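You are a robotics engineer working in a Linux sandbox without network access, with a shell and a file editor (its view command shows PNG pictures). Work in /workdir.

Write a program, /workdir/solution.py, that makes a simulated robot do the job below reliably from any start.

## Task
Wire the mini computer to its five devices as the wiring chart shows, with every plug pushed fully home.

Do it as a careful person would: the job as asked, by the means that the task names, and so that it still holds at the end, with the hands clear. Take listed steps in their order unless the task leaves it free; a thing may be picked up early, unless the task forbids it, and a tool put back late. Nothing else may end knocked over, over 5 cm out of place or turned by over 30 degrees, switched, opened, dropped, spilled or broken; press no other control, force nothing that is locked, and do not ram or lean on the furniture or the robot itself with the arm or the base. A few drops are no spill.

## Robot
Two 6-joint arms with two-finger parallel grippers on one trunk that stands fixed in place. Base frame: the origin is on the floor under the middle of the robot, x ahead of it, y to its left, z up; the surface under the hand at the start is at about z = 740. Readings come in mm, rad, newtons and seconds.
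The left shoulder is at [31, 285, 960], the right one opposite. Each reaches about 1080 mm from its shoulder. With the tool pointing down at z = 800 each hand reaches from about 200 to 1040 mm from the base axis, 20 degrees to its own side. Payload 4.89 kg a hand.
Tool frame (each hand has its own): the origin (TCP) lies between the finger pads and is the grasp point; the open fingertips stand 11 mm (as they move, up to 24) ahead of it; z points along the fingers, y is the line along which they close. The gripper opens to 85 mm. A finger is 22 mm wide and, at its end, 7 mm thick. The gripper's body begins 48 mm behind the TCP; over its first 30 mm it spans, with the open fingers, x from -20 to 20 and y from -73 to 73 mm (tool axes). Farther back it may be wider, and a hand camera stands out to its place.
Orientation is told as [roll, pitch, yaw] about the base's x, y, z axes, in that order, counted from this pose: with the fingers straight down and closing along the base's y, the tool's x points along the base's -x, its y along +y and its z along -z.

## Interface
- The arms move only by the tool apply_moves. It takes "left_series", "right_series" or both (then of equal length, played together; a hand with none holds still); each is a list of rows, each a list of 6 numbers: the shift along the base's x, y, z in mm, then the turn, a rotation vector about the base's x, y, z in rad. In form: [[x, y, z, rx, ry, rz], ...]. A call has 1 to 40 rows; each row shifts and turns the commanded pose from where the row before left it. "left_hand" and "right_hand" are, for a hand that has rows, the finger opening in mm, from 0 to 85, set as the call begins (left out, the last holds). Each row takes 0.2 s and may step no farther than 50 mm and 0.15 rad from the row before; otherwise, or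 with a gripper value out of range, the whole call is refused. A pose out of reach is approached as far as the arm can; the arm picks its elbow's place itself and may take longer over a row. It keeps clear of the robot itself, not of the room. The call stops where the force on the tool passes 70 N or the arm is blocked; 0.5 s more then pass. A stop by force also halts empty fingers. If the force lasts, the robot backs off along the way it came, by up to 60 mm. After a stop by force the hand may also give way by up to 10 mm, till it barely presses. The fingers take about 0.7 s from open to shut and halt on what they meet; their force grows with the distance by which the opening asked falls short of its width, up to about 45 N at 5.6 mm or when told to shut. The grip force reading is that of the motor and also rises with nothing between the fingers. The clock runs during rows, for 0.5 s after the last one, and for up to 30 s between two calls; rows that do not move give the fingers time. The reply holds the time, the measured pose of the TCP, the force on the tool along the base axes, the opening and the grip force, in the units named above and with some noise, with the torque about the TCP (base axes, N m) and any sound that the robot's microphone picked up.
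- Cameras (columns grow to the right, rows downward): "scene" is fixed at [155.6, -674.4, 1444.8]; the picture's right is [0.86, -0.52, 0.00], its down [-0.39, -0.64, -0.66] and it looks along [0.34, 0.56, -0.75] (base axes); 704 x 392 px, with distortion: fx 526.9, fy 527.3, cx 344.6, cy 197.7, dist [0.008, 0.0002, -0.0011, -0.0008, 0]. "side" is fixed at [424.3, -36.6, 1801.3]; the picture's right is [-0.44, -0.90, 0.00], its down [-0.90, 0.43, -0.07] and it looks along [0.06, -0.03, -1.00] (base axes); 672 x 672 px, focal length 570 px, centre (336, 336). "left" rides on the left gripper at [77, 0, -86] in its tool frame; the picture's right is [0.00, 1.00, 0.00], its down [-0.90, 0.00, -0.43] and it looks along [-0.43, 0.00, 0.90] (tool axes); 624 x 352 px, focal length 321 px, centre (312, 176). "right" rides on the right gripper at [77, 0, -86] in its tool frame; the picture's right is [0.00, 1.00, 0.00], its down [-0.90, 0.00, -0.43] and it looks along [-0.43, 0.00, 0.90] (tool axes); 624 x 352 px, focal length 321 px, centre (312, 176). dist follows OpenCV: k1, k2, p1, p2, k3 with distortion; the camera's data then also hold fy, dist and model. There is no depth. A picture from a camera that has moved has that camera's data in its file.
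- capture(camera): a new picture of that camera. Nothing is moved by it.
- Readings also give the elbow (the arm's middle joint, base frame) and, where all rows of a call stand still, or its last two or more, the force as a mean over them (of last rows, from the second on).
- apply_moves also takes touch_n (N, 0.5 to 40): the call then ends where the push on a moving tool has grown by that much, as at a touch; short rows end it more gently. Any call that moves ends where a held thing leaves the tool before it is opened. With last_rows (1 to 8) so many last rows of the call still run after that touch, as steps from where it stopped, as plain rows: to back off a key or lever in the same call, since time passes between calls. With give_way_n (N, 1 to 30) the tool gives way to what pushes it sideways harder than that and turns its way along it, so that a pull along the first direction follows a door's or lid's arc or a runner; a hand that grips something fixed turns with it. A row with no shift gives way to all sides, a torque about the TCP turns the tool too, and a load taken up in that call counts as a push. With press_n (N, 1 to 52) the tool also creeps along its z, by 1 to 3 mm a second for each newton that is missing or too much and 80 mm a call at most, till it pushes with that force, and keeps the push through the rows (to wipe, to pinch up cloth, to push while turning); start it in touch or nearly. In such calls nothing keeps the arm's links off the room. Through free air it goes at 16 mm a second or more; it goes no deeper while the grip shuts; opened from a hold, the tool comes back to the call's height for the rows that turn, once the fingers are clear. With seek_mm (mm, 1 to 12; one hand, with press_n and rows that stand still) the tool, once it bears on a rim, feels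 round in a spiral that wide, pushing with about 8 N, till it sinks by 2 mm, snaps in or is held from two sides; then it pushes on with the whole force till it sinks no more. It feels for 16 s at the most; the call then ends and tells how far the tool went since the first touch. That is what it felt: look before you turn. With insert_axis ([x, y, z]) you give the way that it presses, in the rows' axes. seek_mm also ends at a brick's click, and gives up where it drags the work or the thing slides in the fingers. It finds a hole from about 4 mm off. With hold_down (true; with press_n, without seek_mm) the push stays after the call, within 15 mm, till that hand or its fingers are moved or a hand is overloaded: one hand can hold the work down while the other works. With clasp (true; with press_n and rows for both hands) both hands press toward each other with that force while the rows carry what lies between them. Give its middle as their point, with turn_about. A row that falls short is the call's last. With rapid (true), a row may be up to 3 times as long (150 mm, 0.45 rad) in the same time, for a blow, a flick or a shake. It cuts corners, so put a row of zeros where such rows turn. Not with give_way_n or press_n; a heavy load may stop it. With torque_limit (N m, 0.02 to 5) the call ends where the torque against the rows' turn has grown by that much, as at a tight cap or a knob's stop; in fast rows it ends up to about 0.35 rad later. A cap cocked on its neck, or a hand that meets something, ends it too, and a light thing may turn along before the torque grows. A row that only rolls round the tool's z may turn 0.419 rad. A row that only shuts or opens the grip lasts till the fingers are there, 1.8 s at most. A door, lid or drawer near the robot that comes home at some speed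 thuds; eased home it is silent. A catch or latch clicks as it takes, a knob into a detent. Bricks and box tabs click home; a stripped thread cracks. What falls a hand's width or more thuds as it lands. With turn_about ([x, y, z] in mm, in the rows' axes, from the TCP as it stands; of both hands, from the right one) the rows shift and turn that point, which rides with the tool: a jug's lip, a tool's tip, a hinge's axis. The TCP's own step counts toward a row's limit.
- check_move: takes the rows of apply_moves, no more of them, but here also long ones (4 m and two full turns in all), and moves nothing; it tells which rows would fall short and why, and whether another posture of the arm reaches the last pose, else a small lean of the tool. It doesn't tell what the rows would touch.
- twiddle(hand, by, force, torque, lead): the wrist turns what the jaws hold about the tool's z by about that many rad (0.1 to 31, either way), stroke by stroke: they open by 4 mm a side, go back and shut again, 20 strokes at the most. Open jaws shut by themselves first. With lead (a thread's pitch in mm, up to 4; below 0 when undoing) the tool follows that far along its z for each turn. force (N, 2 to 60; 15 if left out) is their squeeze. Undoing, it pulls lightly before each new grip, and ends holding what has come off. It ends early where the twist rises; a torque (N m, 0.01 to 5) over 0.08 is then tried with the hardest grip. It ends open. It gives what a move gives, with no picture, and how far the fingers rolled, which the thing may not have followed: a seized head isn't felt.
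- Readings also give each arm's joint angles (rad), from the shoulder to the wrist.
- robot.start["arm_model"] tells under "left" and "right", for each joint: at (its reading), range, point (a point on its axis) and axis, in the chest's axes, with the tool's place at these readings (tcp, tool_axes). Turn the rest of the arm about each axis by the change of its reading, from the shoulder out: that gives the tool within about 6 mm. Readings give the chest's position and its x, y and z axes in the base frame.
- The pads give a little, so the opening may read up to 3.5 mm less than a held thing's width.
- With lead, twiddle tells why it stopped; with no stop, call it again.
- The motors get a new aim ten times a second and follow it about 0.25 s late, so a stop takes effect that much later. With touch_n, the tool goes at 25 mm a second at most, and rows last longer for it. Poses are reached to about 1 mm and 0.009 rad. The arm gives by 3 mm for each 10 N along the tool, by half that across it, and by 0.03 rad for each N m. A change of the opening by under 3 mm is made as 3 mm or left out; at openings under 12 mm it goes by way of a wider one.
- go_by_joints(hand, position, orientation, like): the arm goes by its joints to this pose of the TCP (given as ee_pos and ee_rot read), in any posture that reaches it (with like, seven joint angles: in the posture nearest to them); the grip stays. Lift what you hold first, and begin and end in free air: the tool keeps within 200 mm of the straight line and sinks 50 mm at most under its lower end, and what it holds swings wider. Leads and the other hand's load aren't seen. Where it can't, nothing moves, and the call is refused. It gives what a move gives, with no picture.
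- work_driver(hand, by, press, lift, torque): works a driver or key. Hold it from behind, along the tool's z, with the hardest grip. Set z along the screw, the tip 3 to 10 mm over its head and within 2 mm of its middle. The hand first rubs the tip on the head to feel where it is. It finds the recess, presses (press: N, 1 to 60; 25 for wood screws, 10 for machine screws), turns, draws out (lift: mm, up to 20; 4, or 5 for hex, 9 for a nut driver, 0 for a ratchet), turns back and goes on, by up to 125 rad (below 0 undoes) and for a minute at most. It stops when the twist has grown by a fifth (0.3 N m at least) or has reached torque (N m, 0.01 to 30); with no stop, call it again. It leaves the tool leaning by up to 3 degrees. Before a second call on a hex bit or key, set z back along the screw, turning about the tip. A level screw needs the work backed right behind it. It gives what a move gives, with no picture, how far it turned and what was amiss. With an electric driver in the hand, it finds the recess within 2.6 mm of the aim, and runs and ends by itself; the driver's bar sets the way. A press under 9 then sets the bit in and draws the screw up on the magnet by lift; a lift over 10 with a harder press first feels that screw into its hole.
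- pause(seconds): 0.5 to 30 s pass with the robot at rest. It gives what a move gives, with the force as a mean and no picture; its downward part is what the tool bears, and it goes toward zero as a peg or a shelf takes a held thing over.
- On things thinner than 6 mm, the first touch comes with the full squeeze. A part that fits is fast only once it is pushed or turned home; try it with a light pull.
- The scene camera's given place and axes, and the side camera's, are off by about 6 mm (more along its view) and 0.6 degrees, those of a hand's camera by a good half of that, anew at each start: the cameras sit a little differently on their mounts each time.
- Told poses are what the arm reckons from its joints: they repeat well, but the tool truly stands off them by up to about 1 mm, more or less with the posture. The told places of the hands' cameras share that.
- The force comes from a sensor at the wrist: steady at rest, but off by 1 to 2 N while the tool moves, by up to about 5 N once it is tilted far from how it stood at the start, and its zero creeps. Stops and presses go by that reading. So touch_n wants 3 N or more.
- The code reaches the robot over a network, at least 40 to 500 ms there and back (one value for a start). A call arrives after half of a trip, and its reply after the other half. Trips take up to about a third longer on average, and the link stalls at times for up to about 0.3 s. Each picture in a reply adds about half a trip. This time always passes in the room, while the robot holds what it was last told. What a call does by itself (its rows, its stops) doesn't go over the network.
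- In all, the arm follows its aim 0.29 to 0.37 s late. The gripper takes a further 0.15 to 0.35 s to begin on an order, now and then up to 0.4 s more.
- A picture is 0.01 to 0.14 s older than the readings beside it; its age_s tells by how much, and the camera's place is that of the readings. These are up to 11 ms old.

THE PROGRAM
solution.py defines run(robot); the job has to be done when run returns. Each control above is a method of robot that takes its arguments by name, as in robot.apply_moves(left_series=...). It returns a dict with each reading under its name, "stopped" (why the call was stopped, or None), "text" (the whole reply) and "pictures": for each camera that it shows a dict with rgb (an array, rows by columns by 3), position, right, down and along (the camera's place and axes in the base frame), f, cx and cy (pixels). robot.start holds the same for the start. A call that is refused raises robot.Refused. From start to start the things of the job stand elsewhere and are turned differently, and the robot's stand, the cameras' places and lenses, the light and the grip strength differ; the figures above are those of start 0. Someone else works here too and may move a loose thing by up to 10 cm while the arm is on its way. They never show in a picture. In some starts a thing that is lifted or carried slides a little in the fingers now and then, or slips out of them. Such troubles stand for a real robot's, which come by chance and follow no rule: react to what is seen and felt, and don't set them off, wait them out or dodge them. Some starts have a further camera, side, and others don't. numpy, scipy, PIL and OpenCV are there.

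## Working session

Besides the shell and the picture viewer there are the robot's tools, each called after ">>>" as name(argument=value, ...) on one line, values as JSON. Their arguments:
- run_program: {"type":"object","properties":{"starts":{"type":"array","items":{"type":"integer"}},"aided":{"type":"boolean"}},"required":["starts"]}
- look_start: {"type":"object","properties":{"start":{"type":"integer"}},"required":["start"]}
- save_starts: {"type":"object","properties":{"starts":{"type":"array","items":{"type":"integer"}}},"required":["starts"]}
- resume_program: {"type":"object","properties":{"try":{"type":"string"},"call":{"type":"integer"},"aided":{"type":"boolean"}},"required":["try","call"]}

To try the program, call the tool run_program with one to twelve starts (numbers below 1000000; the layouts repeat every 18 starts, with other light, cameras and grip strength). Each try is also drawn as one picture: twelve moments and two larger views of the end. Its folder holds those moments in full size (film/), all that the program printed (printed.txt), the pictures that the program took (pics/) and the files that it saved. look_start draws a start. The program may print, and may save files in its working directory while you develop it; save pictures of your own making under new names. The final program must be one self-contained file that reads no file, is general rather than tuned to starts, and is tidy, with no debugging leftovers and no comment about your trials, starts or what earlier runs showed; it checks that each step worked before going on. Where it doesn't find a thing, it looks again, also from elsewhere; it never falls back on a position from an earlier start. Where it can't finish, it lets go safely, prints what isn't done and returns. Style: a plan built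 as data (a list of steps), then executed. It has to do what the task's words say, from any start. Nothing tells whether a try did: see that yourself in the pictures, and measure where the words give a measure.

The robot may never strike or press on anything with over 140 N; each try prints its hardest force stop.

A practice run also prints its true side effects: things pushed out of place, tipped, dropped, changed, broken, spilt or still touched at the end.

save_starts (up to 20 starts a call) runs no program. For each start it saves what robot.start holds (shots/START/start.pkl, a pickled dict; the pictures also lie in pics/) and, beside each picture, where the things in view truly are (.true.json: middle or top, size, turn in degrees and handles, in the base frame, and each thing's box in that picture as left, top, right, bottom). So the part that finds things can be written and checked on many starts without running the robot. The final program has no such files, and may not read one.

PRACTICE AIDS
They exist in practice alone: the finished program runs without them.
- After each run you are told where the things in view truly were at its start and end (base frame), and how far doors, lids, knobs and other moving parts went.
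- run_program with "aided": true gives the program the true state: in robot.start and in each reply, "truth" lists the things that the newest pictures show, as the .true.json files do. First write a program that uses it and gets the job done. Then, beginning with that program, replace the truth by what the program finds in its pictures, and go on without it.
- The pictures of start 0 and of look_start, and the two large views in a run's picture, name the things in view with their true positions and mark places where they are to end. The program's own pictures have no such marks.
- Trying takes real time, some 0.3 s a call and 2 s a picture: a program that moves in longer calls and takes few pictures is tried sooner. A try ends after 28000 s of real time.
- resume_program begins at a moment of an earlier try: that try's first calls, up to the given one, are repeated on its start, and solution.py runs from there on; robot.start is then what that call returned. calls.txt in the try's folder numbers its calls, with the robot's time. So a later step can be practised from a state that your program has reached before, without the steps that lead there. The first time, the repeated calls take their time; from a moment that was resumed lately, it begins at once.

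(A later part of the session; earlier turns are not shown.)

View /workdir/tmp/m.png

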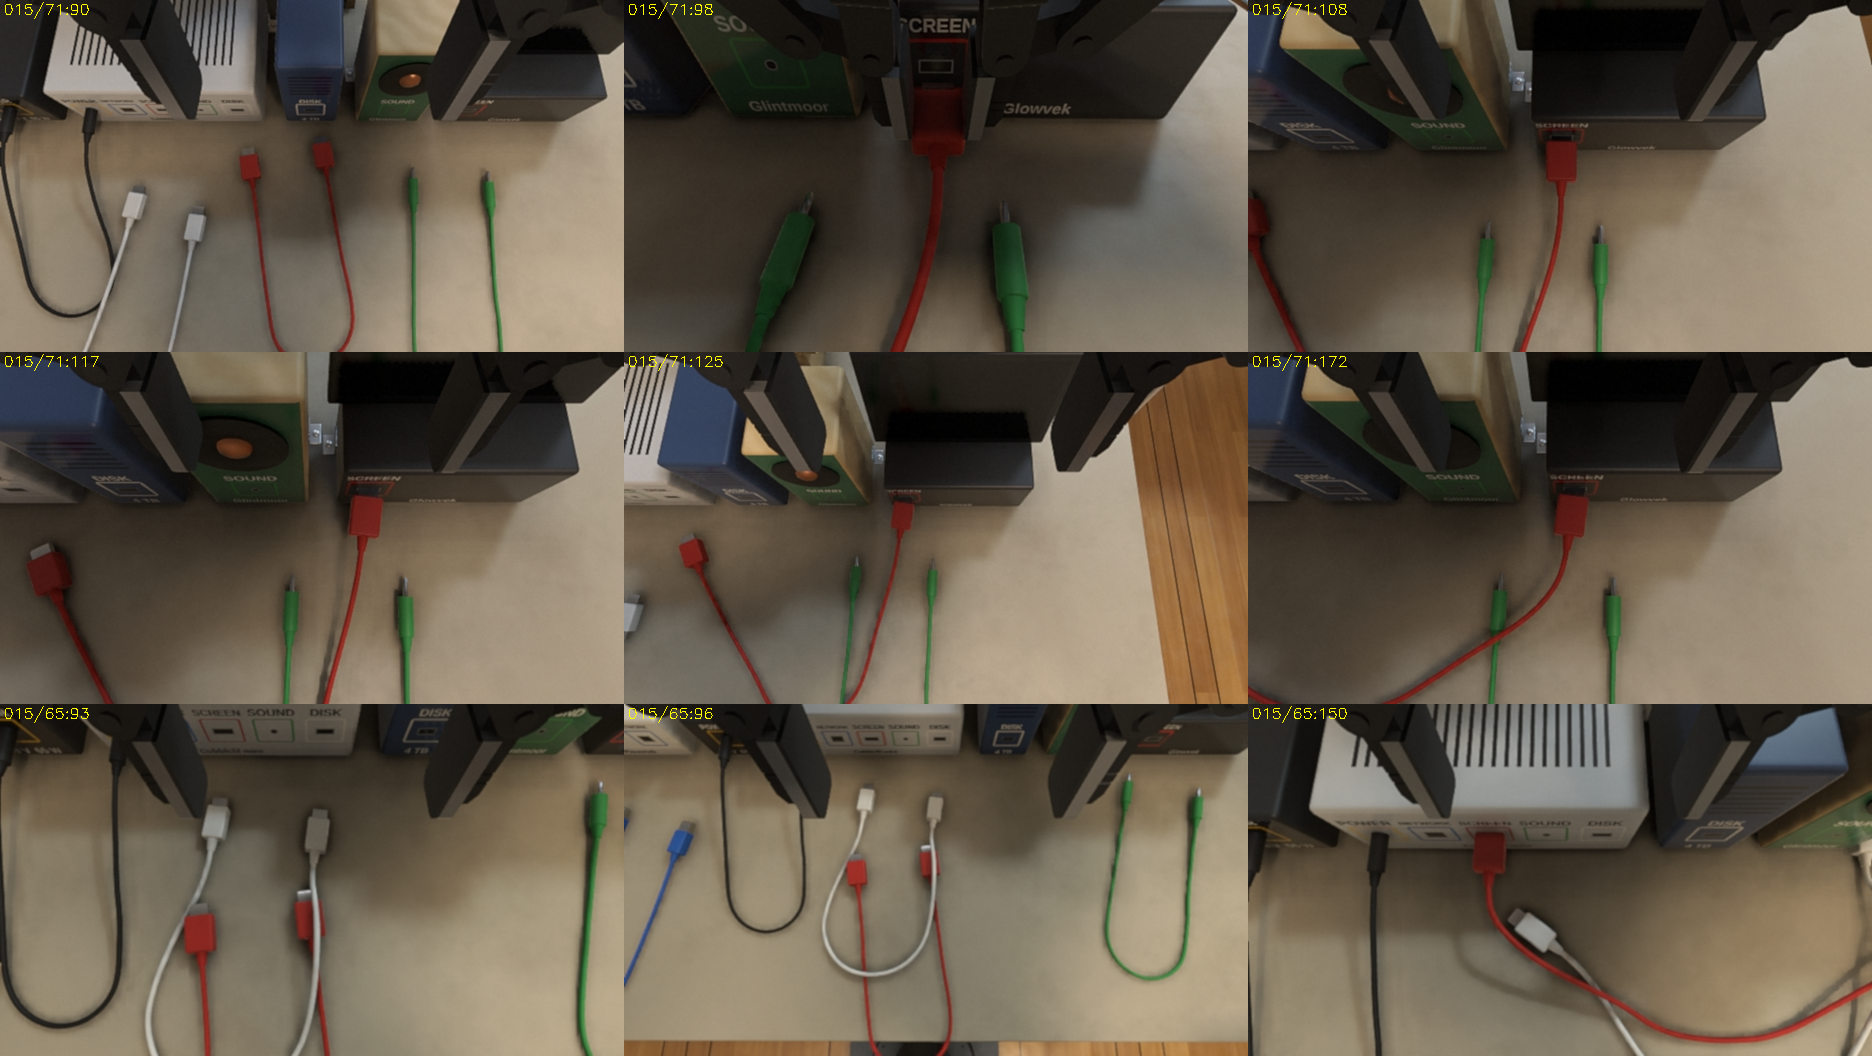

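```bash
cd /workdir; ls; wc -l src/*; cat dev/build.sh; cat src/a_head.py src/b_plugs.py
```

```text
__pycache__
dev
pics
runs
shots
solution.py
src
src_v2
src_v3
src_v4
start0
tmp
  191 src/a_head.py
  119 src/b_plugs.py
   61 src/c2_survey.py
  144 src/c_hand.py
  144 src/d_row.py
  221 src/e_wire.py
  182 src/f_plan.py
 1062 total
#!/bin/bash
cd /workdir
cat src/a_head.py src/b_plugs.py src/c_hand.py src/c2_survey.py src/d_row.py src/e_wire.py src/f_plan.py > solution.py
if [ "$1" = final ]; then sed -i '/# DEV$/d' solution.py; else cat dev/tail.py $1 >> solution.py; fi
python3 -m py_compile solution.py && wc -l solution.py
"""Wire the mini computer to its five devices.

Lengths are in mm, angles in rad, forces in N; places are in the base frame.
The hand cameras find the sockets and are calibrated on them. Then the plan's
steps are carried out: each finds a plug, picks it up and pushes it home.
"""
from dataclasses import dataclass

import cv2
import numpy as np
from scipy.optimize import least_squares
from scipy.spatial.transform import Rotation

deg = np.radians
UP = np.array([0.0, 0.0, 1.0])


# ---------------------------------------------------------------- the things

@dataclass(frozen=True)
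class Lead:
    """One line of the wiring chart, with the shape of its plugs and sockets."""
    colour: str
    port: str
    device: str
    width: float      # of the plug's body
    height: float
    round: bool
    pin: float        # length of the metal tip
    hole: tuple       # width and height of the socket
    frame: tuple      # colour of the frame printed round both sockets
    case: tuple       # colour of the device's front

    def __repr__(self):
        return self.colour


WHITE_CASE, BLACK_CASE = (225, 225, 222), (48, 48, 50)
CHART = (
    Lead("black", "POWER", "power supply", 12, 12, True, 10, (6.5, 6.5), (235, 170, 45), BLACK_CASE),
    Lead("blue", "NETWORK", "router", 15, 13, False, 13, (13, 9), (55, 100, 185), WHITE_CASE),
    Lead("red", "SCREEN", "screen", 21, 12, False, 9, (15.3, 5.6), (195, 55, 50), BLACK_CASE),
    Lead("green", "SOUND", "speaker", 11, 11, True, 14, (4.6, 4.6), (55, 155, 75), (62, 115, 68)),
    Lead("white", "DISK", "disk", 17, 11, False, 9, (13.2, 5.6), (250, 250, 250), (48, 64, 108)),
)
COMPUTER = "computer"
PORT_PITCH = 40.0         # the computer's sockets stand in the chart's order, left to right
FRAME = (30.0, 26.0)
SOCKET_HEIGHT = 34.0      # above the table
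TABLE_GUESS = 740.0
BODY, RELIEF, CORD = 28.0, 10.0, 4.0   # lengths of a plug's body and strain relief; the cord's thickness


def heading(yaw):
    return np.array([np.cos(yaw), np.sin(yaw), 0.0])


def leftward(yaw):
    return np.array([-np.sin(yaw), np.cos(yaw), 0.0])


def wrap(angle):
    return (angle + np.pi) % (2 * np.pi) - np.pi


# ---------------------------------------------------------------- pictures

class View:
    """A hand camera's picture. mount corrects the camera's told place and turn, in its own axes."""

    def __init__(self, picture, mount=np.zeros(6)):
        self.picture = picture
        told = np.array([picture[k] for k in ("right", "down", "along")], float)
        self.position = np.array(picture["position"], float) + mount[:3] @ told
        self.axes = Rotation.from_rotvec(mount[3:]).as_matrix() @ told
        self.focal = np.array([picture["f"], picture.get("fy", picture["f"])])
        self.centre = np.array([picture["cx"], picture["cy"]]) - 0.5
        self.size = np.array([picture["rgb"].shape[1], self.centre[1] + 0.15 * self.focal[1]])   # up to the open fingers

    def project(self, points):
        local = (np.asarray(points) - self.position) @ self.axes.T
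        return local[..., :2] / np.maximum(local[..., 2:], 1.0) * self.focal + self.centre

    def behind(self, point, z):
        """The point at height z that shows at the same place in the picture."""
        return self.position + (point - self.position) * (self.position[2] - z) / (self.position[2] - point[2])

    def sample(self, points, image=None):
        """The picture's values at a grid of points in the room."""
        pixels = self.project(points).astype(np.float32)
        image = self.picture["rgb"] if image is None else image
        return cv2.remap(image, pixels[..., 0], pixels[..., 1], cv2.INTER_LINEAR, borderMode=cv2.BORDER_REPLICATE)

    def shows(self, points, margin=2):
        pixels = self.project(points)
        return np.all((pixels > margin) & (pixels < self.size - margin), axis=-1)


def logs(rgb):
    """Logarithms of the colours: in these, light and colour cast are only offsets."""
    return np.log(np.asarray(rgb, np.float32) + 8)


def ticks(half, scale):
    count = int(round(half * scale))
    return np.arange(-count, count + 1) / scale


def grid(centre, across, down, half_width, half_height, scale):
    """Points of a flat patch, as rows and columns, at scale points a millimetre."""
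    u, v = np.meshgrid(ticks(half_width, scale), ticks(half_height, scale))
    return centre + u[..., None] * across + v[..., None] * down


def peak(score):
    """The highest value of a map and its offset (column, row) from the map's middle, to a part of a cell."""
    row, column = np.unravel_index(np.argmax(score), score.shape)
    offset = []
    for line, at in ((score[row], column), (score[:, column], row)):
        fraction = 0.0
        if 0 < at < len(line) - 1:
            fraction = 0.5 * (line[at + 1] - line[at - 1]) / max(2 * line[at] - line[at - 1] - line[at + 1], 1e-9)
        offset.append(at + fraction - (len(line) - 1) / 2)
    return float(score[row, column]), np.array(offset)


def box_distance(u, v, width, height, radius):
    """Signed distance from the outline of a rounded rectangle."""
    a, b = np.abs(u) - width / 2 + radius, np.abs(v) - height / 2 + radius
    return np.hypot(np.maximum(a, 0), np.maximum(b, 0)) + np.minimum(np.maximum(a, b), 0) - radius


# ---------------------------------------------------------------- finding the sockets

def port_offset(lead):
    """How far to the left of the computer's middle the lead's socket lies."""
    return ((len(CHART) - 1) / 2 - CHART.index(lead)) * PORT_PITCH


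def detail(rgb, scale):
    """What is left of a patch without its shading."""
    image = logs(rgb)
    return image - cv2.GaussianBlur(image, (0, 0), 4 * scale)


def draw_front(case, sockets, scale, blur):
    """How a front with these sockets, given as (lead, offset to the left), looks."""
    fine = 4
    half_width = max(abs(offset) for _, offset in sockets) + FRAME[0] / 2 + 2
    u, v = np.meshgrid(ticks(half_width, fine), ticks(FRAME[1] / 2 + 2, fine))
    image = np.zeros(u.shape + (3,), np.float32) + case
    for lead, offset in sockets:
        image[np.abs(box_distance(u + offset, v, *FRAME, 2.0)) < 0.75] = lead.frame
        hole = box_distance(u + offset, v, *lead.hole, lead.hole[0] / 2 if lead.round else 0.1)
        image[hole < 0.7] = 150
        image[hole < 0] = 42
    step = int(fine / scale)
    return detail(cv2.GaussianBlur(image, (0, 0), blur * fine)[::step, ::step], scale)


def match_front(view, pattern, centre, yaw, reach, scale):
    """Scores for a pattern lying on the upright plane through centre, within reach (sideways, up) of it."""
    half = (np.array(pattern.shape[1::-1]) - 1) / 2 / scale + reach
    points = grid(centre, -leftward(yaw), -UP, *half, scale)
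    score = cv2.matchTemplate(detail(view.sample(points), scale), pattern, cv2.TM_CCOEFF_NORMED)
    seen = cv2.erode(view.shows(points).astype(np.uint8), np.ones(pattern.shape[:2], np.uint8), anchor=(0, 0))
    score, offset = peak(np.nan_to_num(score) * seen[:score.shape[0], :score.shape[1]])
    return score, centre - (leftward(yaw) * offset[0] + UP * offset[1]) / scale


def find_computer(view):
    """Score, middle and heading of the computer's row of sockets, searched at all distances ahead."""
    pattern = draw_front(WHITE_CASE, [(lead, port_offset(lead)) for lead in CHART], 1, 1.2)

    def best(centres, yaws, reach):
        return max((match_front(view, pattern, centre, yaw, reach, 1) + (yaw,) for centre in centres for yaw in yaws),
                   key=lambda found: found[0])

    below = np.append(view.position[:2], TABLE_GUESS + SOCKET_HEIGHT)
    _, centre, yaw = best([below + [x, 0, 0] for x in range(120, 520, 10)], deg([-24, -16, -8, 0, 8, 16, 24]), (300, 12))
    for step, turn in ((5, deg(3)), (2, deg(1))):
        score, centre, yaw = best([centre + heading(yaw) * step * k for k in range(-3, 4)],
                                  yaw + turn * np.arange(-2, 3), (16, 16))
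    return score, centre, yaw


def find_socket(view, lead, device, centre, yaw, reach):
    """Score and place of one socket near centre."""
    scale = 2
    pattern = draw_front(WHITE_CASE if device == COMPUTER else lead.case, [(lead, 0)], scale, 0.7)
    return match_front(view, pattern, centre, yaw, reach, scale)


# ---------------------------------------------------------------- finding the plugs

def ramp(values, low, high):
    return np.clip((values - low) / (high - low), 0, 1)


def colour_maps(view, row):
    """For each lead's colour, how surely each pixel has it, judged against the table round it."""
    rgb = np.ascontiguousarray(view.picture["rgb"])
    rows = int(np.clip(view.project(row.at(row.aside(view.position), 0, 0))[1], 10, view.size[1]))   # that show the table
    table = cv2.copyMakeBorder(rgb[:rows], 0, len(rgb) - rows, 0, 0, cv2.BORDER_REFLECT)
    window = int(32 * view.focal[0] / (view.position[2] - row.table)) * 2 + 1
    change = logs(cv2.GaussianBlur(rgb.astype(np.float32), (0, 0), 0.6)) - logs(cv2.medianBlur(table, min(window, 151)))
    r, g, b = np.moveaxis(change, 2, 0)
    light, bluer, greener = (r + g + b) / 3, b - r, g - (r + b) / 2
    maps = {"blue": ramp(bluer, 0.5, 0.85) * ramp(-greener, -0.3, -0.2),
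            "green": ramp(greener, 0.16, 0.36),
            "red": ramp(-greener, 0.13, 0.3)}
    grey = 1 - np.maximum.reduce(list(maps.values()))
    maps["black"] = grey * ramp(-light + 1.5 * np.clip(bluer, -0.1, 0.1), 0.45, 0.9)
    maps["deep black"] = maps["black"] * ramp(-light, 0.85, 1.0)   # darker than the shadow beside a plug
    maps["white"] = grey * ramp(light + np.clip(bluer, -0.2, 0.2), 0.22, 0.48)
    return maps


@dataclass
class Plug:
    """A plug lying on the table: the middle of its body and the way its tip points."""
    lead: Lead
    centre: np.ndarray
    yaw: float
    score: float

    def at(self, along, aside=0.0):
        return self.centre + heading(self.yaw) * along + leftward(self.yaw) * aside


def plug_outline(lead, u, v, slant, tail=10.0):
    """Signed distances from a lying plug's body and tail, as seen along slant (run per rise, in its own axes)."""
    body = np.full(u.shape, np.inf)
    for share in np.linspace(-0.9, 0.9, 7):
        rise = share * lead.height / 2
        width = lead.width * (np.sqrt(1 - share ** 2) if lead.round else 1)
        body = np.minimum(body, box_distance(u - rise * slant[0], v - rise * slant[1], BODY, width, 1.0))
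    behind = -u - BODY / 2
    radius = np.interp(behind, [0, RELIEF, RELIEF + 1], [3.8, 2.8, CORD / 2]) * np.hypot(1, slant[1])
    return body, np.maximum.reduce([np.abs(v) - radius, -behind, behind - RELIEF - tail])


def plug_pattern(lead, slant, scale, seated):
    """Weights that sum to about 1 on a plug of the lead's colour and stay small on a cord or a broad patch.

    Of a seated plug only the rear half counts: the rest is seen against its device.
    """
    u, v = np.meshgrid(ticks(36, scale), ticks(24, scale))
    body, tail = plug_outline(lead, u, v, slant)
    if seated:
        outline = np.minimum(body, tail)
        weights = np.clip(-0.5 - outline, -1, 1) * (outline < 5) * (u < -2) * (u > -BODY)
        return (weights / weights[weights > 0].sum()).astype(np.float32)
    inside = ramp(-body, -0.5, 1.0)
    trailing = ramp(-tail, -0.5, 0.5) * (body > 1)
    pin = (u > 0) & (u < BODY / 2 + lead.pin + 2) & (np.abs(v) < lead.hole[0] / 2 + 1)   # shiny: it may have any colour
    around = ramp(body, 0.0, 1.5) * (body < 5) * (tail > 1.5) * ~pin
    ahead = (u > 0) & (body > 2) & (np.abs(v) < 3.5) & ~pin
    parts = ((0.75, inside), (0.25, trailing), (-0.55, around), (-0.15, ahead))
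    return sum(weight * part / part.sum() for weight, part in parts).astype(np.float32)


def fit_plug(view, evidence, lead, centre, yaws, reach, scale, seated=False):
    """The best place and heading for a plug within reach of centre."""
    sight = view.position - centre
    fits = []
    for yaw in yaws:
        slant = -np.array([sight @ heading(yaw), sight @ leftward(yaw)]) / sight[2]
        patch = view.sample(grid(centre, heading(yaw), leftward(yaw), 36 + reach, 24 + reach, scale), evidence)
        score, offset = peak(cv2.matchTemplate(patch, plug_pattern(lead, slant, scale, seated), cv2.TM_CCORR))
        fits.append(Plug(lead, centre + (heading(yaw) * offset[0] + leftward(yaw) * offset[1]) / scale, yaw, score))
    return max(fits, key=lambda plug: plug.score)


def find_plugs(view, evidence, lead, points):
    """All that looks like a plug of this lead on a level grid of points, the likeliest first."""
    blobs = cv2.GaussianBlur(view.sample(points, evidence) * view.shows(points), (0, 0), 4)
    found = []
    for _ in range(8):
        row, column = np.unravel_index(np.argmax(blobs), blobs.shape)
        if blobs[row, column] < 0.4:
            break
        plug = fit_plug(view, evidence, lead, points[row, column], deg(np.arange(-180, 180, 12)), 12, 1)
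        plug = fit_plug(view, evidence, lead, plug.centre, plug.yaw + deg(np.arange(-8, 9, 1.0)), 3, 2)
        cv2.circle(blobs, (int(column), int(row)), 15, 0, -1)
        if view.shows([plug.at(-BODY), plug.at(BODY / 2 + 3)]).all():
            found.append(plug)
    distinct = []
    for plug in sorted(found, key=lambda plug: -plug.score):
        if all(np.linalg.norm(plug.centre - other.centre) > 16 for other in distinct):
            distinct.append(plug)
    return distinct


def trace_cord(view, evidence, others, place, yaw):
    """Places 6 mm apart along a cord, each with the heading back to its start. It is followed under others, too."""
    turns, lengths = deg(np.arange(-24, 25, 3)), np.arange(2, 15)[:, None]
    hints = np.maximum(evidence, 0.45 * others)
    course, seen = [], 0
    while len(course) < min(seen + 14, 70) and view.shows(place):
        rays = np.array([place - heading(yaw + turn) * lengths for turn in turns])
        support = view.sample(rays, hints).mean(axis=1) - 0.2 * np.abs(turns)
        if support.max() < 0.25:
            break
        yaw += turns[np.argmax(support)]
        place = place - 6 * heading(yaw)
        course.append((place, yaw))
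        if view.sample(place[None, None], evidence) > 0.5:
            seen = len(course)
    return course[:seen]
```

```bash
cd /workdir; cat src/c_hand.py src/c2_survey.py src/d_row.py
```

```text
# ---------------------------------------------------------------- moving a hand

FINGERS_DOWN = np.diag([-1.0, 1.0, -1.0])
CAMERA, SIGHT = np.array([77.0, 0.0, -86.0]), np.array([-0.43, 0.0, 0.903])   # in the tool's frame
TIP, FINGER_WIDTH, FINGER_THICKNESS = 24.4, 22.0, 7.0   # TIP: how far nearly shut fingers reach beyond the TCP
HULL = np.array([(x, side * y, z) for side in (-1, 1) for x, y, z in (
    (-11, 20, TIP), (11, 20, TIP), (-19, 40, -25), (19, 40, -25), (-20, 73, -48), (20, 73, -48),
    (-38, 30, -85), (100, 25, -70))], float)
CRUISE = 100.0   # the TCP's height over the table at which the fingers clear all cords
FREE = 220.0     # and that to which no plugged-in cord can be lifted


class Setback(Exception):
    """A step did not work out this time."""


class Caught(Exception):
    """A cord holds a hand, which must not be moved any more."""


@dataclass
class Pose:
    position: np.ndarray
    axes: np.ndarray

    def moved(self, shift):
        return Pose(self.position + shift, self.axes)

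    def at_height(self, z):
        return self.moved(UP * (z - self.position[2]))

    def point(self, local):
        return self.position + np.asarray(local) @ self.axes.T

    def step_to(self, other):
        return np.append(other.position - self.position, Rotation.from_matrix(other.axes @ self.axes.T).as_rotvec())


def tool_axes(tilt, yaw):
    """The tool's axes with the fingers leaning ahead by tilt, along the heading yaw."""
    return Rotation.from_euler("yz", [-tilt, yaw]).as_matrix() @ FINGERS_DOWN


def viewing_pose(target, distance, tilt, yaw):
    axes = tool_axes(tilt, yaw)
    return Pose(target - axes @ (CAMERA + distance * SIGHT), axes)


def fingertip_pose(spot, tilt, yaw):
    """The pose with the middle of the fingertips over spot, and their lowest corner at its height."""
    axes = tool_axes(tilt, yaw)
    return Pose(spot + UP * FINGER_WIDTH / 2 * abs(np.sin(tilt)) - axes[:, 2] * TIP, axes)


class Hand:
    """One arm with its gripper and camera, and the row and sockets as this arm has measured them."""

    def __init__(self, robot, name):
        self.robot, self.name = robot, name
        self.side = 1 if name == "left" else -1
        self.reading = robot.start
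        self.mount = np.zeros(6)
        self.row = None
        self.sightings = []
        self.sockets = {}
        self.heard_snap = False

    @property
    def pose(self):
        turn = Rotation.from_euler("xyz", self.reading[f"{self.name}_ee_rot"]).as_matrix()
        return Pose(np.array(self.reading[f"{self.name}_ee_pos"], float), turn @ FINGERS_DOWN)

    @property
    def opening(self):
        return self.reading[f"{self.name}_opening"]

    @property
    def force(self):
        return np.array(self.reading[f"{self.name}_force"], float)

    @property
    def cruise(self):
        return (self.row.table if self.row else TABLE_GUESS) + CRUISE

    def look(self):
        return View(self.robot.capture(camera=self.name)["pictures"][self.name], self.mount)

    def steps(self, path):
        """Each move counts from the measured pose, so that errors don't add up."""
        return [start.step_to(end) for start, end in zip((self.pose,) + path, path)]

    def reaches(self, *path):
        rows = [step.tolist() for step in self.steps(path)]
        return "would fall short" not in self.robot.check_move(**{f"{self.name}_series": rows})["text"]

    def play(self, rows, opening=None, **options):
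        if opening is not None:
            options[f"{self.name}_hand"] = float(opening)
        self.reading = self.robot.apply_moves(**{f"{self.name}_series": rows}, **options)
        self.heard_snap |= "snap" in str(self.reading.get("heard"))
        return self.reading["stopped"]

    def move(self, *path, pace=40.0, opening=None, **options):
        """Go through the poses at pace mm a row; tells whether the last one was reached."""
        rows = []
        for step in self.steps(path):
            count = int(max(np.linalg.norm(step[:3]) / pace, np.linalg.norm(step[3:]) / 0.12)) + 1
            rows += [(step / count).tolist()] * count
        stopped = any(self.play(rows[first:first + 40], opening, **options) for first in range(0, len(rows), 40))
        miss = self.pose.step_to(path[-1])
        return not stopped and np.linalg.norm(miss[:3]) < 6 and np.linalg.norm(miss[3:]) < 0.06

    def travel(self, goal, opening=85):
        """Go to a pose in free air, crossing the table well above the leads."""
        ends = [pose.at_height(max(pose.position[2], self.cruise)) for pose in (self.pose, goal)]
        return self.move(*ends, goal, pace=32, opening=opening)

    def grip(self, opening):
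        self.play([[0.0] * 6] * 4, opening)

    def press(self, force):
        """Push toward the devices with that force. The push lasts: ease it off by a press of 1 N."""
        self.play([[0.0] * 6] * 7, press_n=force, insert_axis=heading(self.row.yaw).tolist())

    def let_go(self):
        """Open the fingers a little and draw them up. A taut cord clings to them; it drops off once they give way."""
        if self.row is None or self.pose.position[2] > self.cruise - 6:
            return
        self.grip(min(max(self.opening, 8) + 9, 85))
        for limit in (5, 5, 5, 8, 12, 20, 30, 40):
            before, lifted = self.force, self.pose.moved(UP * 20)
            self.move(lifted, lifted.at_height(self.row.table + FREE).moved(-heading(self.row.yaw) * 25), pace=20, touch_n=limit)
            if not self.reading["stopped"]:
                return
            pull = self.force - before
            self.move(self.pose.moved(heading(np.arctan2(pull[1], pull[0])) * 35), pace=10, touch_n=5)
        raise Caught(f"a cord holds the {self.name} hand")

    def park(self):
        pose = Pose(np.array([450.0, self.side * 600.0, 1030.0]), tool_axes(0, 0))
        if np.linalg.norm(pose.position - self.pose.position) > 10:
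            self.travel(pose)


# ---------------------------------------------------------------- looking over the table

WIDE, CLOSE = 360.0, 250.0   # the camera's heights over the table


class Survey:
    """A look down at the leads from over a place on the table."""

    def __init__(self, hand, place, height):
        self.row = row = hand.row
        axes = tool_axes(deg(-12), row.yaw)
        hand.travel(Pose(row.at(row.aside(place), max(row.before(place), 80), height) - axes @ CAMERA, axes))
        self.view = hand.look()
        self.maps = colour_maps(self.view, row)
        self.points = grid(row.at(row.aside(place), 175, CORD), heading(row.yaw), leftward(row.yaw), 165, 340, 1)

    def plugs(self, lead):
        points = self.points + UP * (lead.height / 2 - CORD)
        return [plug for plug in find_plugs(self.view, self.maps[lead.colour], lead, points) if plug.score > 0.5]

    def others(self, lead):
        """How surely each pixel shows another lead."""
        return np.maximum.reduce([self.maps[other.colour] for other in CHART if other != lead])

    def course(self, plug):
        start = self.view.behind(plug.at(-BODY / 2 - RELIEF), self.row.table + CORD)
        return trace_cord(self.view, self.maps[plug.lead.colour], self.others(plug.lead), start, plug.yaw)

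    def things(self, but=None):
        """How surely each pixel shows a plug or a cord, leaving out one plug and its nearest stretch of cord."""
        maps = dict(self.maps)
        if but:
            lead, project = but.lead, self.view.project
            front, back, half = BODY / 2 + lead.pin, -BODY / 2, lead.width / 2
            outline = [but.at(front, half), but.at(back, half), but.at(back - RELIEF),
                       but.at(back, -half), but.at(front, -half)]
            cord = [but.at(back - RELIEF)] + [place for place, _ in self.course(but)[:20]]
            scale = self.view.focal[0] / (self.view.position[2] - but.centre[2])
            rest = np.ones(maps["black"].shape, np.uint8)
            cv2.fillConvexPoly(rest, np.rint(project(outline)).astype(np.int32), 0)
            cv2.polylines(rest, [np.rint(project(cord)).astype(np.int32)], False, 0, int(CORD * scale))
            away = cv2.distanceTransform(rest, cv2.DIST_L2, 3) / scale
            maps["black"] = np.where(away < 6, maps["deep black"], maps["black"])
            maps[lead.colour] = maps[lead.colour] * (away > 3)
        return np.maximum.reduce([maps[lead.colour] for lead in CHART])

    def bare_spots(self, wanted, things):
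        """Places with room for a plug, the roomiest and the nearest to wanted first."""
        taken = (self.view.sample(self.points, things) > 0.5) | ~self.view.shows(self.points)
        taken = cv2.dilate(taken.astype(np.uint8), np.ones((1, 45), np.uint8), borderValue=1)
        room = cv2.distanceTransform(1 - taken, cv2.DIST_L2, 3)[::8, ::8].ravel()
        spots = self.points[::8, ::8].reshape(-1, 3) - UP * CORD
        cost = np.linalg.norm(spots - wanted, axis=1) - 6 * np.minimum(room, 28)
        return [spots[k] for k in np.argsort(cost) if room[k] > 14 and 45 < self.row.before(spots[k]) < 230]

    def crosses(self, things, start, end):
        """Whether anything lies on the straight way from start to end."""
        way = np.linspace(start, end, 100)[None] + UP * 2 * CORD
        return bool((self.view.sample(way, things) > 0.9).any())


# ---------------------------------------------------------------- measuring the row of devices

@dataclass
class Row:
    """The upright plane of the devices' fronts. centre is the computer's middle socket."""
    centre: np.ndarray
    yaw: float

    @property
    def table(self):
        return self.centre[2] - SOCKET_HEIGHT

    def at(self, aside, before=0.0, height=SOCKET_HEIGHT):
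        return self.centre + leftward(self.yaw) * aside - heading(self.yaw) * before + UP * (height - SOCKET_HEIGHT)

    def aside(self, points):
        return (points - self.centre) @ leftward(self.yaw)

    def before(self, points):
        return (self.centre - points) @ heading(self.yaw)

    def clear_of(self, pose, margin=3.0):
        return self.before(pose.point(HULL)).min() > margin


def adjust(row, table, sightings):
    """The camera's mount, the row and the sockets that best explain the sightings (socket, picture, pixel, place)."""
    first = {socket: place for socket, _, _, place in sightings if socket[1] != COMPUTER}

    def unpack(values):
        fitted = Row(values[6:9], values[9])
        sockets = {(lead, COMPUTER): fitted.at(port_offset(lead)) for lead in CHART}
        sockets.update({socket: fitted.at(*place) for socket, place in zip(first, values[10:].reshape(-1, 3))})
        return values[:6], fitted, sockets

    def misfit(values):
        mount, fitted, sockets = unpack(values)
        pixels = [(View(picture, mount).project(sockets[socket]) - pixel) / 0.5 for socket, picture, pixel, _ in sightings]
        in_line = (values[10:].reshape(-1, 3)[:, 1:] - [0, SOCKET_HEIGHT]) / 1.5
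        return np.concatenate(pixels + [mount[:3] / [3, 3, 6], mount[3:] / 0.005, [(fitted.table - table) / 0.15], in_line.ravel()])

    start = np.concatenate([np.zeros(6), row.centre, [row.yaw]]
                           + [[row.aside(place), 0, SOCKET_HEIGHT] for place in first.values()])
    return unpack(least_squares(misfit, start, loss="soft_l1", x_scale="jac").x)


def sight_ports(view, row):
    """The computer's sockets that a picture shows, as (socket, picture, pixel, place)."""
    found = [(lead,) + find_socket(view, lead, COMPUTER, row.at(port_offset(lead)), row.yaw, (18, 20)) for lead in CHART]
    return [((lead, COMPUTER), view.picture, view.project(place), place) for lead, score, place in found if score > 0.55]


def hue(rgb):
    r, g, b = logs(np.median(np.reshape(rgb, (-1, 3)), axis=0))
    return np.array([b - r, g - (r + b) / 2])


def sight_devices(view, row, side):
    """The devices' sockets that a picture shows on one side of the computer."""
    ahead = side * row.aside(view.position)
    near, far = max(ahead - 120, port_offset(CHART[0]) + PORT_PITCH), ahead + 120
    middle = side * (near + far) / 2
    cast = hue(view.sample(grid(row.at(middle, 40, 0), leftward(row.yaw), heading(row.yaw), 80, 25, 0.5)))
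    found = []
    for lead in CHART:
        score, place = find_socket(view, lead, lead.device, row.at(middle), row.yaw, ((far - near) / 2, 5))
        case = hue(view.sample(grid(place, leftward(row.yaw), UP, *FRAME, 1)[10:-10, 12:-12])) - cast
        found.append((lead, score - 0.3 * np.linalg.norm(case - 0.75 * hue(lead.case)), place))
    return [((lead, lead.device), view.picture, view.project(place), place) for lead, score, place in found
            if score > 0.48 and not any(better > score and np.linalg.norm(other - place) < FRAME[0] for _, better, other in found)]


def find_row(job):
    """Look ahead from several places till the computer's sockets are seen."""
    for ahead, aside in ((440, 130), (440, 320), (520, 150), (380, 130)):
        for name in job.hands:
            hand = job.use(name)
            hand.travel(Pose(np.array([ahead, hand.side * aside, 930.0]), tool_axes(deg(30), 0)))
            score, centre, yaw = find_computer(hand.look())
            if score > 0.62:
                job.row = Row(centre, yaw)
                return
    raise Setback("the computer is not in view")


def feel_table(hand):
    """The table's height, by a light touch on a bare spot."""
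    row = hand.row
    survey = Survey(hand, row.at(hand.side * 100, 150), WIDE)
    for spot in survey.bare_spots(row.at(hand.side * 100, 70, 0), survey.things())[:60:20]:
        hand.travel(fingertip_pose(spot + UP * 20, 0, row.yaw), opening=8)
        touched = not hand.move(hand.pose.moved(-UP * 35), pace=1.5, touch_n=4)
        table = hand.pose.point([0, 0, TIP])[2]
        hand.move(hand.pose.at_height(hand.cruise))
        if touched:
            return table
    raise Setback("the table was not felt")


def calibrate(job, name):
    """Calibrate a hand's camera on the computer's sockets, seen from several sides, and on the table's height."""
    hand = job.use(name)
    hand.row = job.row
    pictures = []

    def settle(table):
        hand.sightings = [one for picture in pictures for one in sight_ports(View(picture, hand.mount), hand.row)]
        if len(hand.sightings) >= 6:
            hand.mount, hand.row, hand.sockets = adjust(hand.row, table, hand.sightings)

    for distance, tilt, turn in ((230, 25, 35), (210, 35, 0), (230, 25, -35), (240, 5, 0),
                                 (260, 30, 20), (260, 15, -20), (190, 20, 0), (280, 20, 0)):
        hand.travel(viewing_pose(hand.row.centre, distance, deg(tilt), hand.row.yaw + deg(turn)))
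        pictures.append(hand.look().picture)
        if len(pictures) >= 4:
            settle(hand.row.table)
            settle(hand.row.table)
            if len(hand.sightings) >= 16:
                break
    if len(hand.sightings) < 12:
        raise Setback("the computer's sockets are not seen well")
    settle(feel_table(hand))
    job.row = hand.row
    print(name, hand.mount, hand.row.centre, len(hand.sightings))  # DEV


def find_devices(job):
    """Look along the row on both sides of the computer till each device's socket has been seen twice."""
    seen = {name: [] for name in job.hands}
    for distance, tilt, offsets in ((215, 25, (150, 220, 290, 360)), (185, 35, (130, 190, 250, 310, 370, 430)),
                                    (250, 15, (170, 250, 330, 410, 490))):
        for name in reversed(job.hands):
            hand = job.use(name)
            for aside in offsets:
                hand.travel(viewing_pose(hand.row.at(hand.side * aside), distance, deg(tilt), hand.row.yaw))
                seen[name] += sight_devices(hand.look(), hand.row, hand.side)
            confirmed = [one for one in seen[name]
                         if sum(other[0] == one[0] and np.linalg.norm(other[3] - one[3]) < 6 for other in seen[name]) > 1]
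            hand.mount, hand.row, hand.sockets = adjust(hand.row, hand.row.table, hand.sightings + confirmed)
            print(name, hand.mount, hand.row.centre, {k[0]: v for k, v in hand.sockets.items() if k[1] != COMPUTER})  # DEV
        if all(job.server(lead) for lead in CHART):
            return
```

```bash
cd /workdir; cat src/e_wire.py
```

```text
# ---------------------------------------------------------------- taking a plug

TILT = deg(15)       # of the fingers at a socket: it keeps the gripper's body off the devices
GAP = 3.5            # between each open finger and what it is to take
ON_BODY = BODY / 2 - 5 - FINGER_WIDTH / 2      # the fingers' places along a plug: 5 mm short of its front,
ON_RELIEF = -BODY / 2 - 1 - FINGER_WIDTH / 2   # or right behind its body
DRAW = 70.0          # how far a cord is pulled to free its plug


@dataclass
class Grip:
    """A way to take a lying lead: a spot on the table, the tool's heading and lean, and the width of what lies there."""
    spot: np.ndarray
    yaw: float
    tilt: float
    width: float

    @property
    def pose(self):
        return fingertip_pose(self.spot + UP * 0.8, self.tilt, self.yaw)

    def possible(self, hand):
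        return (abs(wrap(self.yaw - hand.row.yaw)) < deg(115) and hand.row.clear_of(self.pose)
                and hand.reaches(self.pose.at_height(hand.cruise), self.pose))

    def variants(self):
        """This grip, then others on the same spot for where it is out of reach."""
        return [self] + [Grip(self.spot, self.yaw + turn, deg(tilt), self.width)
                         for turn in (0, np.pi) for tilt in (0, -10, 10, -20, 25)]

    def clutter(self, survey, things):
        """A measure of what else would come between the fingers, or under them."""
        half = self.width / 2 + GAP
        points = grid(self.spot + UP * 2 * CORD, heading(self.yaw), leftward(self.yaw),
                      FINGER_WIDTH / 2 + 2, half + FINGER_THICKNESS + 1, 2)
        weight = np.where(np.abs((points - self.spot) @ leftward(self.yaw)) < half, 1.0, 0.4)
        return float((weight * (survey.view.sample(points, things) > 0.8)).sum() / 4)


@dataclass
class Hold:
    """A lead in the fingers: the tool's lean, its heading from the plug's, and the plug's front in the tool's frame."""
    lead: Lead
    tilt: float
    turn: float
    front: np.ndarray

    def pose(self, front, yaw):
        axes = tool_axes(self.tilt, yaw + self.turn)
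        return Pose(front - axes @ self.front, axes)


def grips(plug, course, table):
    """Ways to take the plug: by its body as it goes into a socket, by its strain relief, and along its cord."""
    places = [(plug.at(ON_BODY), plug.yaw, TILT, plug.lead.width), (plug.at(ON_RELIEF), plug.yaw, 0.0, 2 * CORD)]
    places += [(place, yaw, 0.0, CORD) for place, yaw in course[1:10:2]]
    return [Grip(np.append(place[:2], table), yaw, tilt, width) for place, yaw, tilt, width in places]


def inspect(hand, plug):
    """Look at the plug from close above and place it anew."""
    survey = Survey(hand, plug.at(-25), CLOSE)
    view, evidence = survey.view, survey.maps[plug.lead.colour]
    seen = fit_plug(view, evidence, plug.lead, plug.centre, plug.yaw + deg(np.arange(-30, 31, 5)), 14, 1)
    seen = fit_plug(view, evidence, plug.lead, seen.centre, seen.yaw + deg(np.arange(-4, 4.1, 0.5)), 2, 3)
    if seen.score < 0.5:
        raise Setback("the plug is not where it was")
    return seen, survey


def pick(hand, grip, leeway):
    """Lower the fingers round the lead and shut them, unless they land on something higher than leeway."""
    pose = grip.pose
    hand.travel(pose.moved(UP * 55), opening=grip.width + 2 * GAP)
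    hand.move(pose, pace=4, touch_n=4)
    reached = pose.at_height(hand.pose.position[2])
    print("   short", reached.position[2] - pose.position[2])  # DEV
    if reached.position[2] > pose.position[2] + leeway:
        raise Setback("something is in the fingers' way")
    hand.grip(0)
    print("   opening", hand.opening)  # DEV
    if hand.opening < 0.5:
        raise Setback("the fingers caught nothing")
    return reached


def carry(hand, goal, height):
    """Take what is held to goal by way of that height; it ends early if a cord pulls or the hold is lost."""
    return hand.move(hand.pose.at_height(height), goal.at_height(height), goal, pace=10, touch_n=8)


def lay_ready(hand, hold, plug, survey, back):
    """Take the held plug to a bare spot about so far back from where it lay, pointing toward the devices."""
    row, lead = hand.row, hold.lead
    things = survey.things(but=plug)
    off = wrap(plug.yaw - row.yaw)
    yaw = row.yaw + (np.sign(off) * deg(80) if abs(hold.turn) > np.pi / 2 else off - np.clip(off, -1, 1) * 0.6)
    for spot in survey.bare_spots(plug.at(-back), things)[:200:4]:
        laid = Plug(lead, spot + UP * lead.height / 2, yaw, 1.0)
        goal = hold.pose(laid.at(BODY / 2), yaw)
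        later = Grip(spot - heading(row.yaw) * 15, yaw, TILT, lead.width)
        if row.clear_of(goal) and later.possible(hand):
            start, end = (np.append(pose.point([0, 0, TIP])[:2], row.table) for pose in (hand.pose, goal))
            lift = 50 if survey.crosses(things, start, end) or hand.pose.position[2] > goal.position[2] + 10 else 6
            print("   lay ready", laid, "lift", lift)  # DEV
            carry(hand, goal.moved(UP * 5), goal.position[2] + lift)
            break
    hand.move(hand.pose.at_height(hold.pose(plug.centre, yaw).position[2]), pace=3, touch_n=4)
    hand.let_go()


def draw_out(hand, survey, lead, course):
    """Take a cord where it lies clear and pull it lengthwise, to bring the plug at its start out from among others."""
    row, others = hand.row, survey.others(lead)
    options = []
    for k, (place, yaw) in enumerate(course[8:40]):
        grip, shift = Grip(place - UP * CORD, yaw, 0.0, 3 * CORD), -heading(yaw) * DRAW
        if row.before(place + shift) > 100 and row.before(place) < 280 and row.before(course[0][0]) < 270 - DRAW:
            cost = 2 * k + 2 * grip.clutter(survey, others) + 60 * survey.crosses(others, grip.spot, grip.spot + shift)
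            options.append((cost, grip, shift))
    for cost, best, shift in sorted(options, key=lambda option: option[0]):
        for grip in best.variants():
            if grip.possible(hand) and hand.reaches(grip.pose, grip.pose.moved(shift)):
                print("   draw", grip.spot, shift, "cost", cost)  # DEV
                goal = pick(hand, grip, leeway=6).moved(shift + UP * 4)
                carry(hand, goal, goal.position[2] + 6)
                hand.let_go()
                return
    raise Setback("its cord can't be taken")


# ---------------------------------------------------------------- seating a plug

SEATED = 6.0   # the widest gap at which a plug that has snapped in may be seen to stand
PROBES = [(0.0, 0.0)] + [(radius * np.cos(angle), radius * np.sin(angle)) for radius, count in ((1.3, 6), (2.5, 12))
                         for angle in np.linspace(0, 2 * np.pi, count, endpoint=False)]


def press_home(hand, forces):
    """Press harder and harder till the plug snaps in, then once more: it snaps a little short of the bottom."""
    last = forces[0]
    for force in forces:
        if not hand.heard_snap:
            hand.press(last := force)
            print("   press", force, hand.pose.position[0], hand.heard_snap)  # DEV
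    if hand.heard_snap:
        hand.press(last)
        print("   press again", hand.pose.position[0])  # DEV
    hand.press(1)


def insert(hand, hold, place):
    """Bring the held plug to the socket at place, feel for the hole and push. Tells whether the pin went in."""
    row, lead = hand.row, hold.lead
    ahead = heading(row.yaw)

    def at_depth(depth, aside=0.0, up=0.0):
        return hold.pose(place + ahead * (depth - lead.pin) + leftward(row.yaw) * aside + UP * up, row.yaw)

    def depth():
        return lead.pin - row.before(hand.pose.point(hold.front))

    def check_hold():
        if hand.opening < lead.width - 3.5:
            raise Setback("the plug slipped out of the fingers")

    arrived = carry(hand, at_depth(-15), at_depth(-15).position[2] + 26)
    check_hold()
    if not arrived:
        return False
    hand.heard_snap = False
    hand.look()  # DEV
    back = -7.0
    for probe in PROBES:
        hand.move(at_depth(back), pace=4)
        hand.move(at_depth(back, *probe), at_depth(lead.pin + 3, *probe), pace=1.5, touch_n=4)
        touched = depth()
        hand.press(14)
        print("   probe", np.array(probe), touched, ">", depth(), hand.heard_snap)  # DEV
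        check_hold()
        if hand.heard_snap or depth() > touched + 0.6:
            press_home(hand, (28, 40))
            return True
        hand.press(1)
        back = min(touched - 4, -4)
    hand.look()  # DEV
    hand.move(at_depth(-20), pace=4)
    return False


def seat_gap(hand, socket):
    """How far the plug in a socket stands off the device's front, by a look from above; None if none is in it."""
    row, lead, place = hand.row, socket[0], hand.sockets[socket]
    for aside in (0, 40):
        survey = Survey(hand, place + leftward(row.yaw) * aside, CLOSE)
        plug = fit_plug(survey.view, survey.maps[lead.colour], lead, place - heading(row.yaw) * (BODY / 2 + 6),
                        [row.yaw], 12, 3, seated=True)
        gap = row.before(plug.at(BODY / 2))
        print("   seat", socket, "gap", gap, "off", row.aside(plug.centre) - row.aside(place), "score", plug.score)  # DEV
        if plug.score > 0.4 and abs(row.aside(plug.centre) - row.aside(place)) < 4 and gap < lead.pin + 1:
            return gap
    return None


def push_home(hand, socket, gap):
    """Push a plug that is part way in by its back, where the fingers can't slide along it. Tells whether it snapped."""
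    row, lead = hand.row, socket[0]
    middle = hand.sockets[socket] - heading(row.yaw) * (BODY / 2 + max(gap, 0))
    beside, behind = (fingertip_pose(middle + heading(row.yaw) * along - UP * 7, TILT, row.yaw)
                      for along in (ON_BODY - 2, ON_RELIEF - 2))
    hand.travel(beside.moved(UP * 45), opening=lead.width + 2 * GAP)
    hand.heard_snap = False
    hand.move(beside, behind, pace=4, touch_n=8)
    if np.linalg.norm(hand.pose.position - behind.position) < 4:
        hand.grip(0)
        if hand.opening > CORD / 2:
            press_home(hand, (28, 40, 50))
    hand.let_go()
    return hand.heard_snap
```

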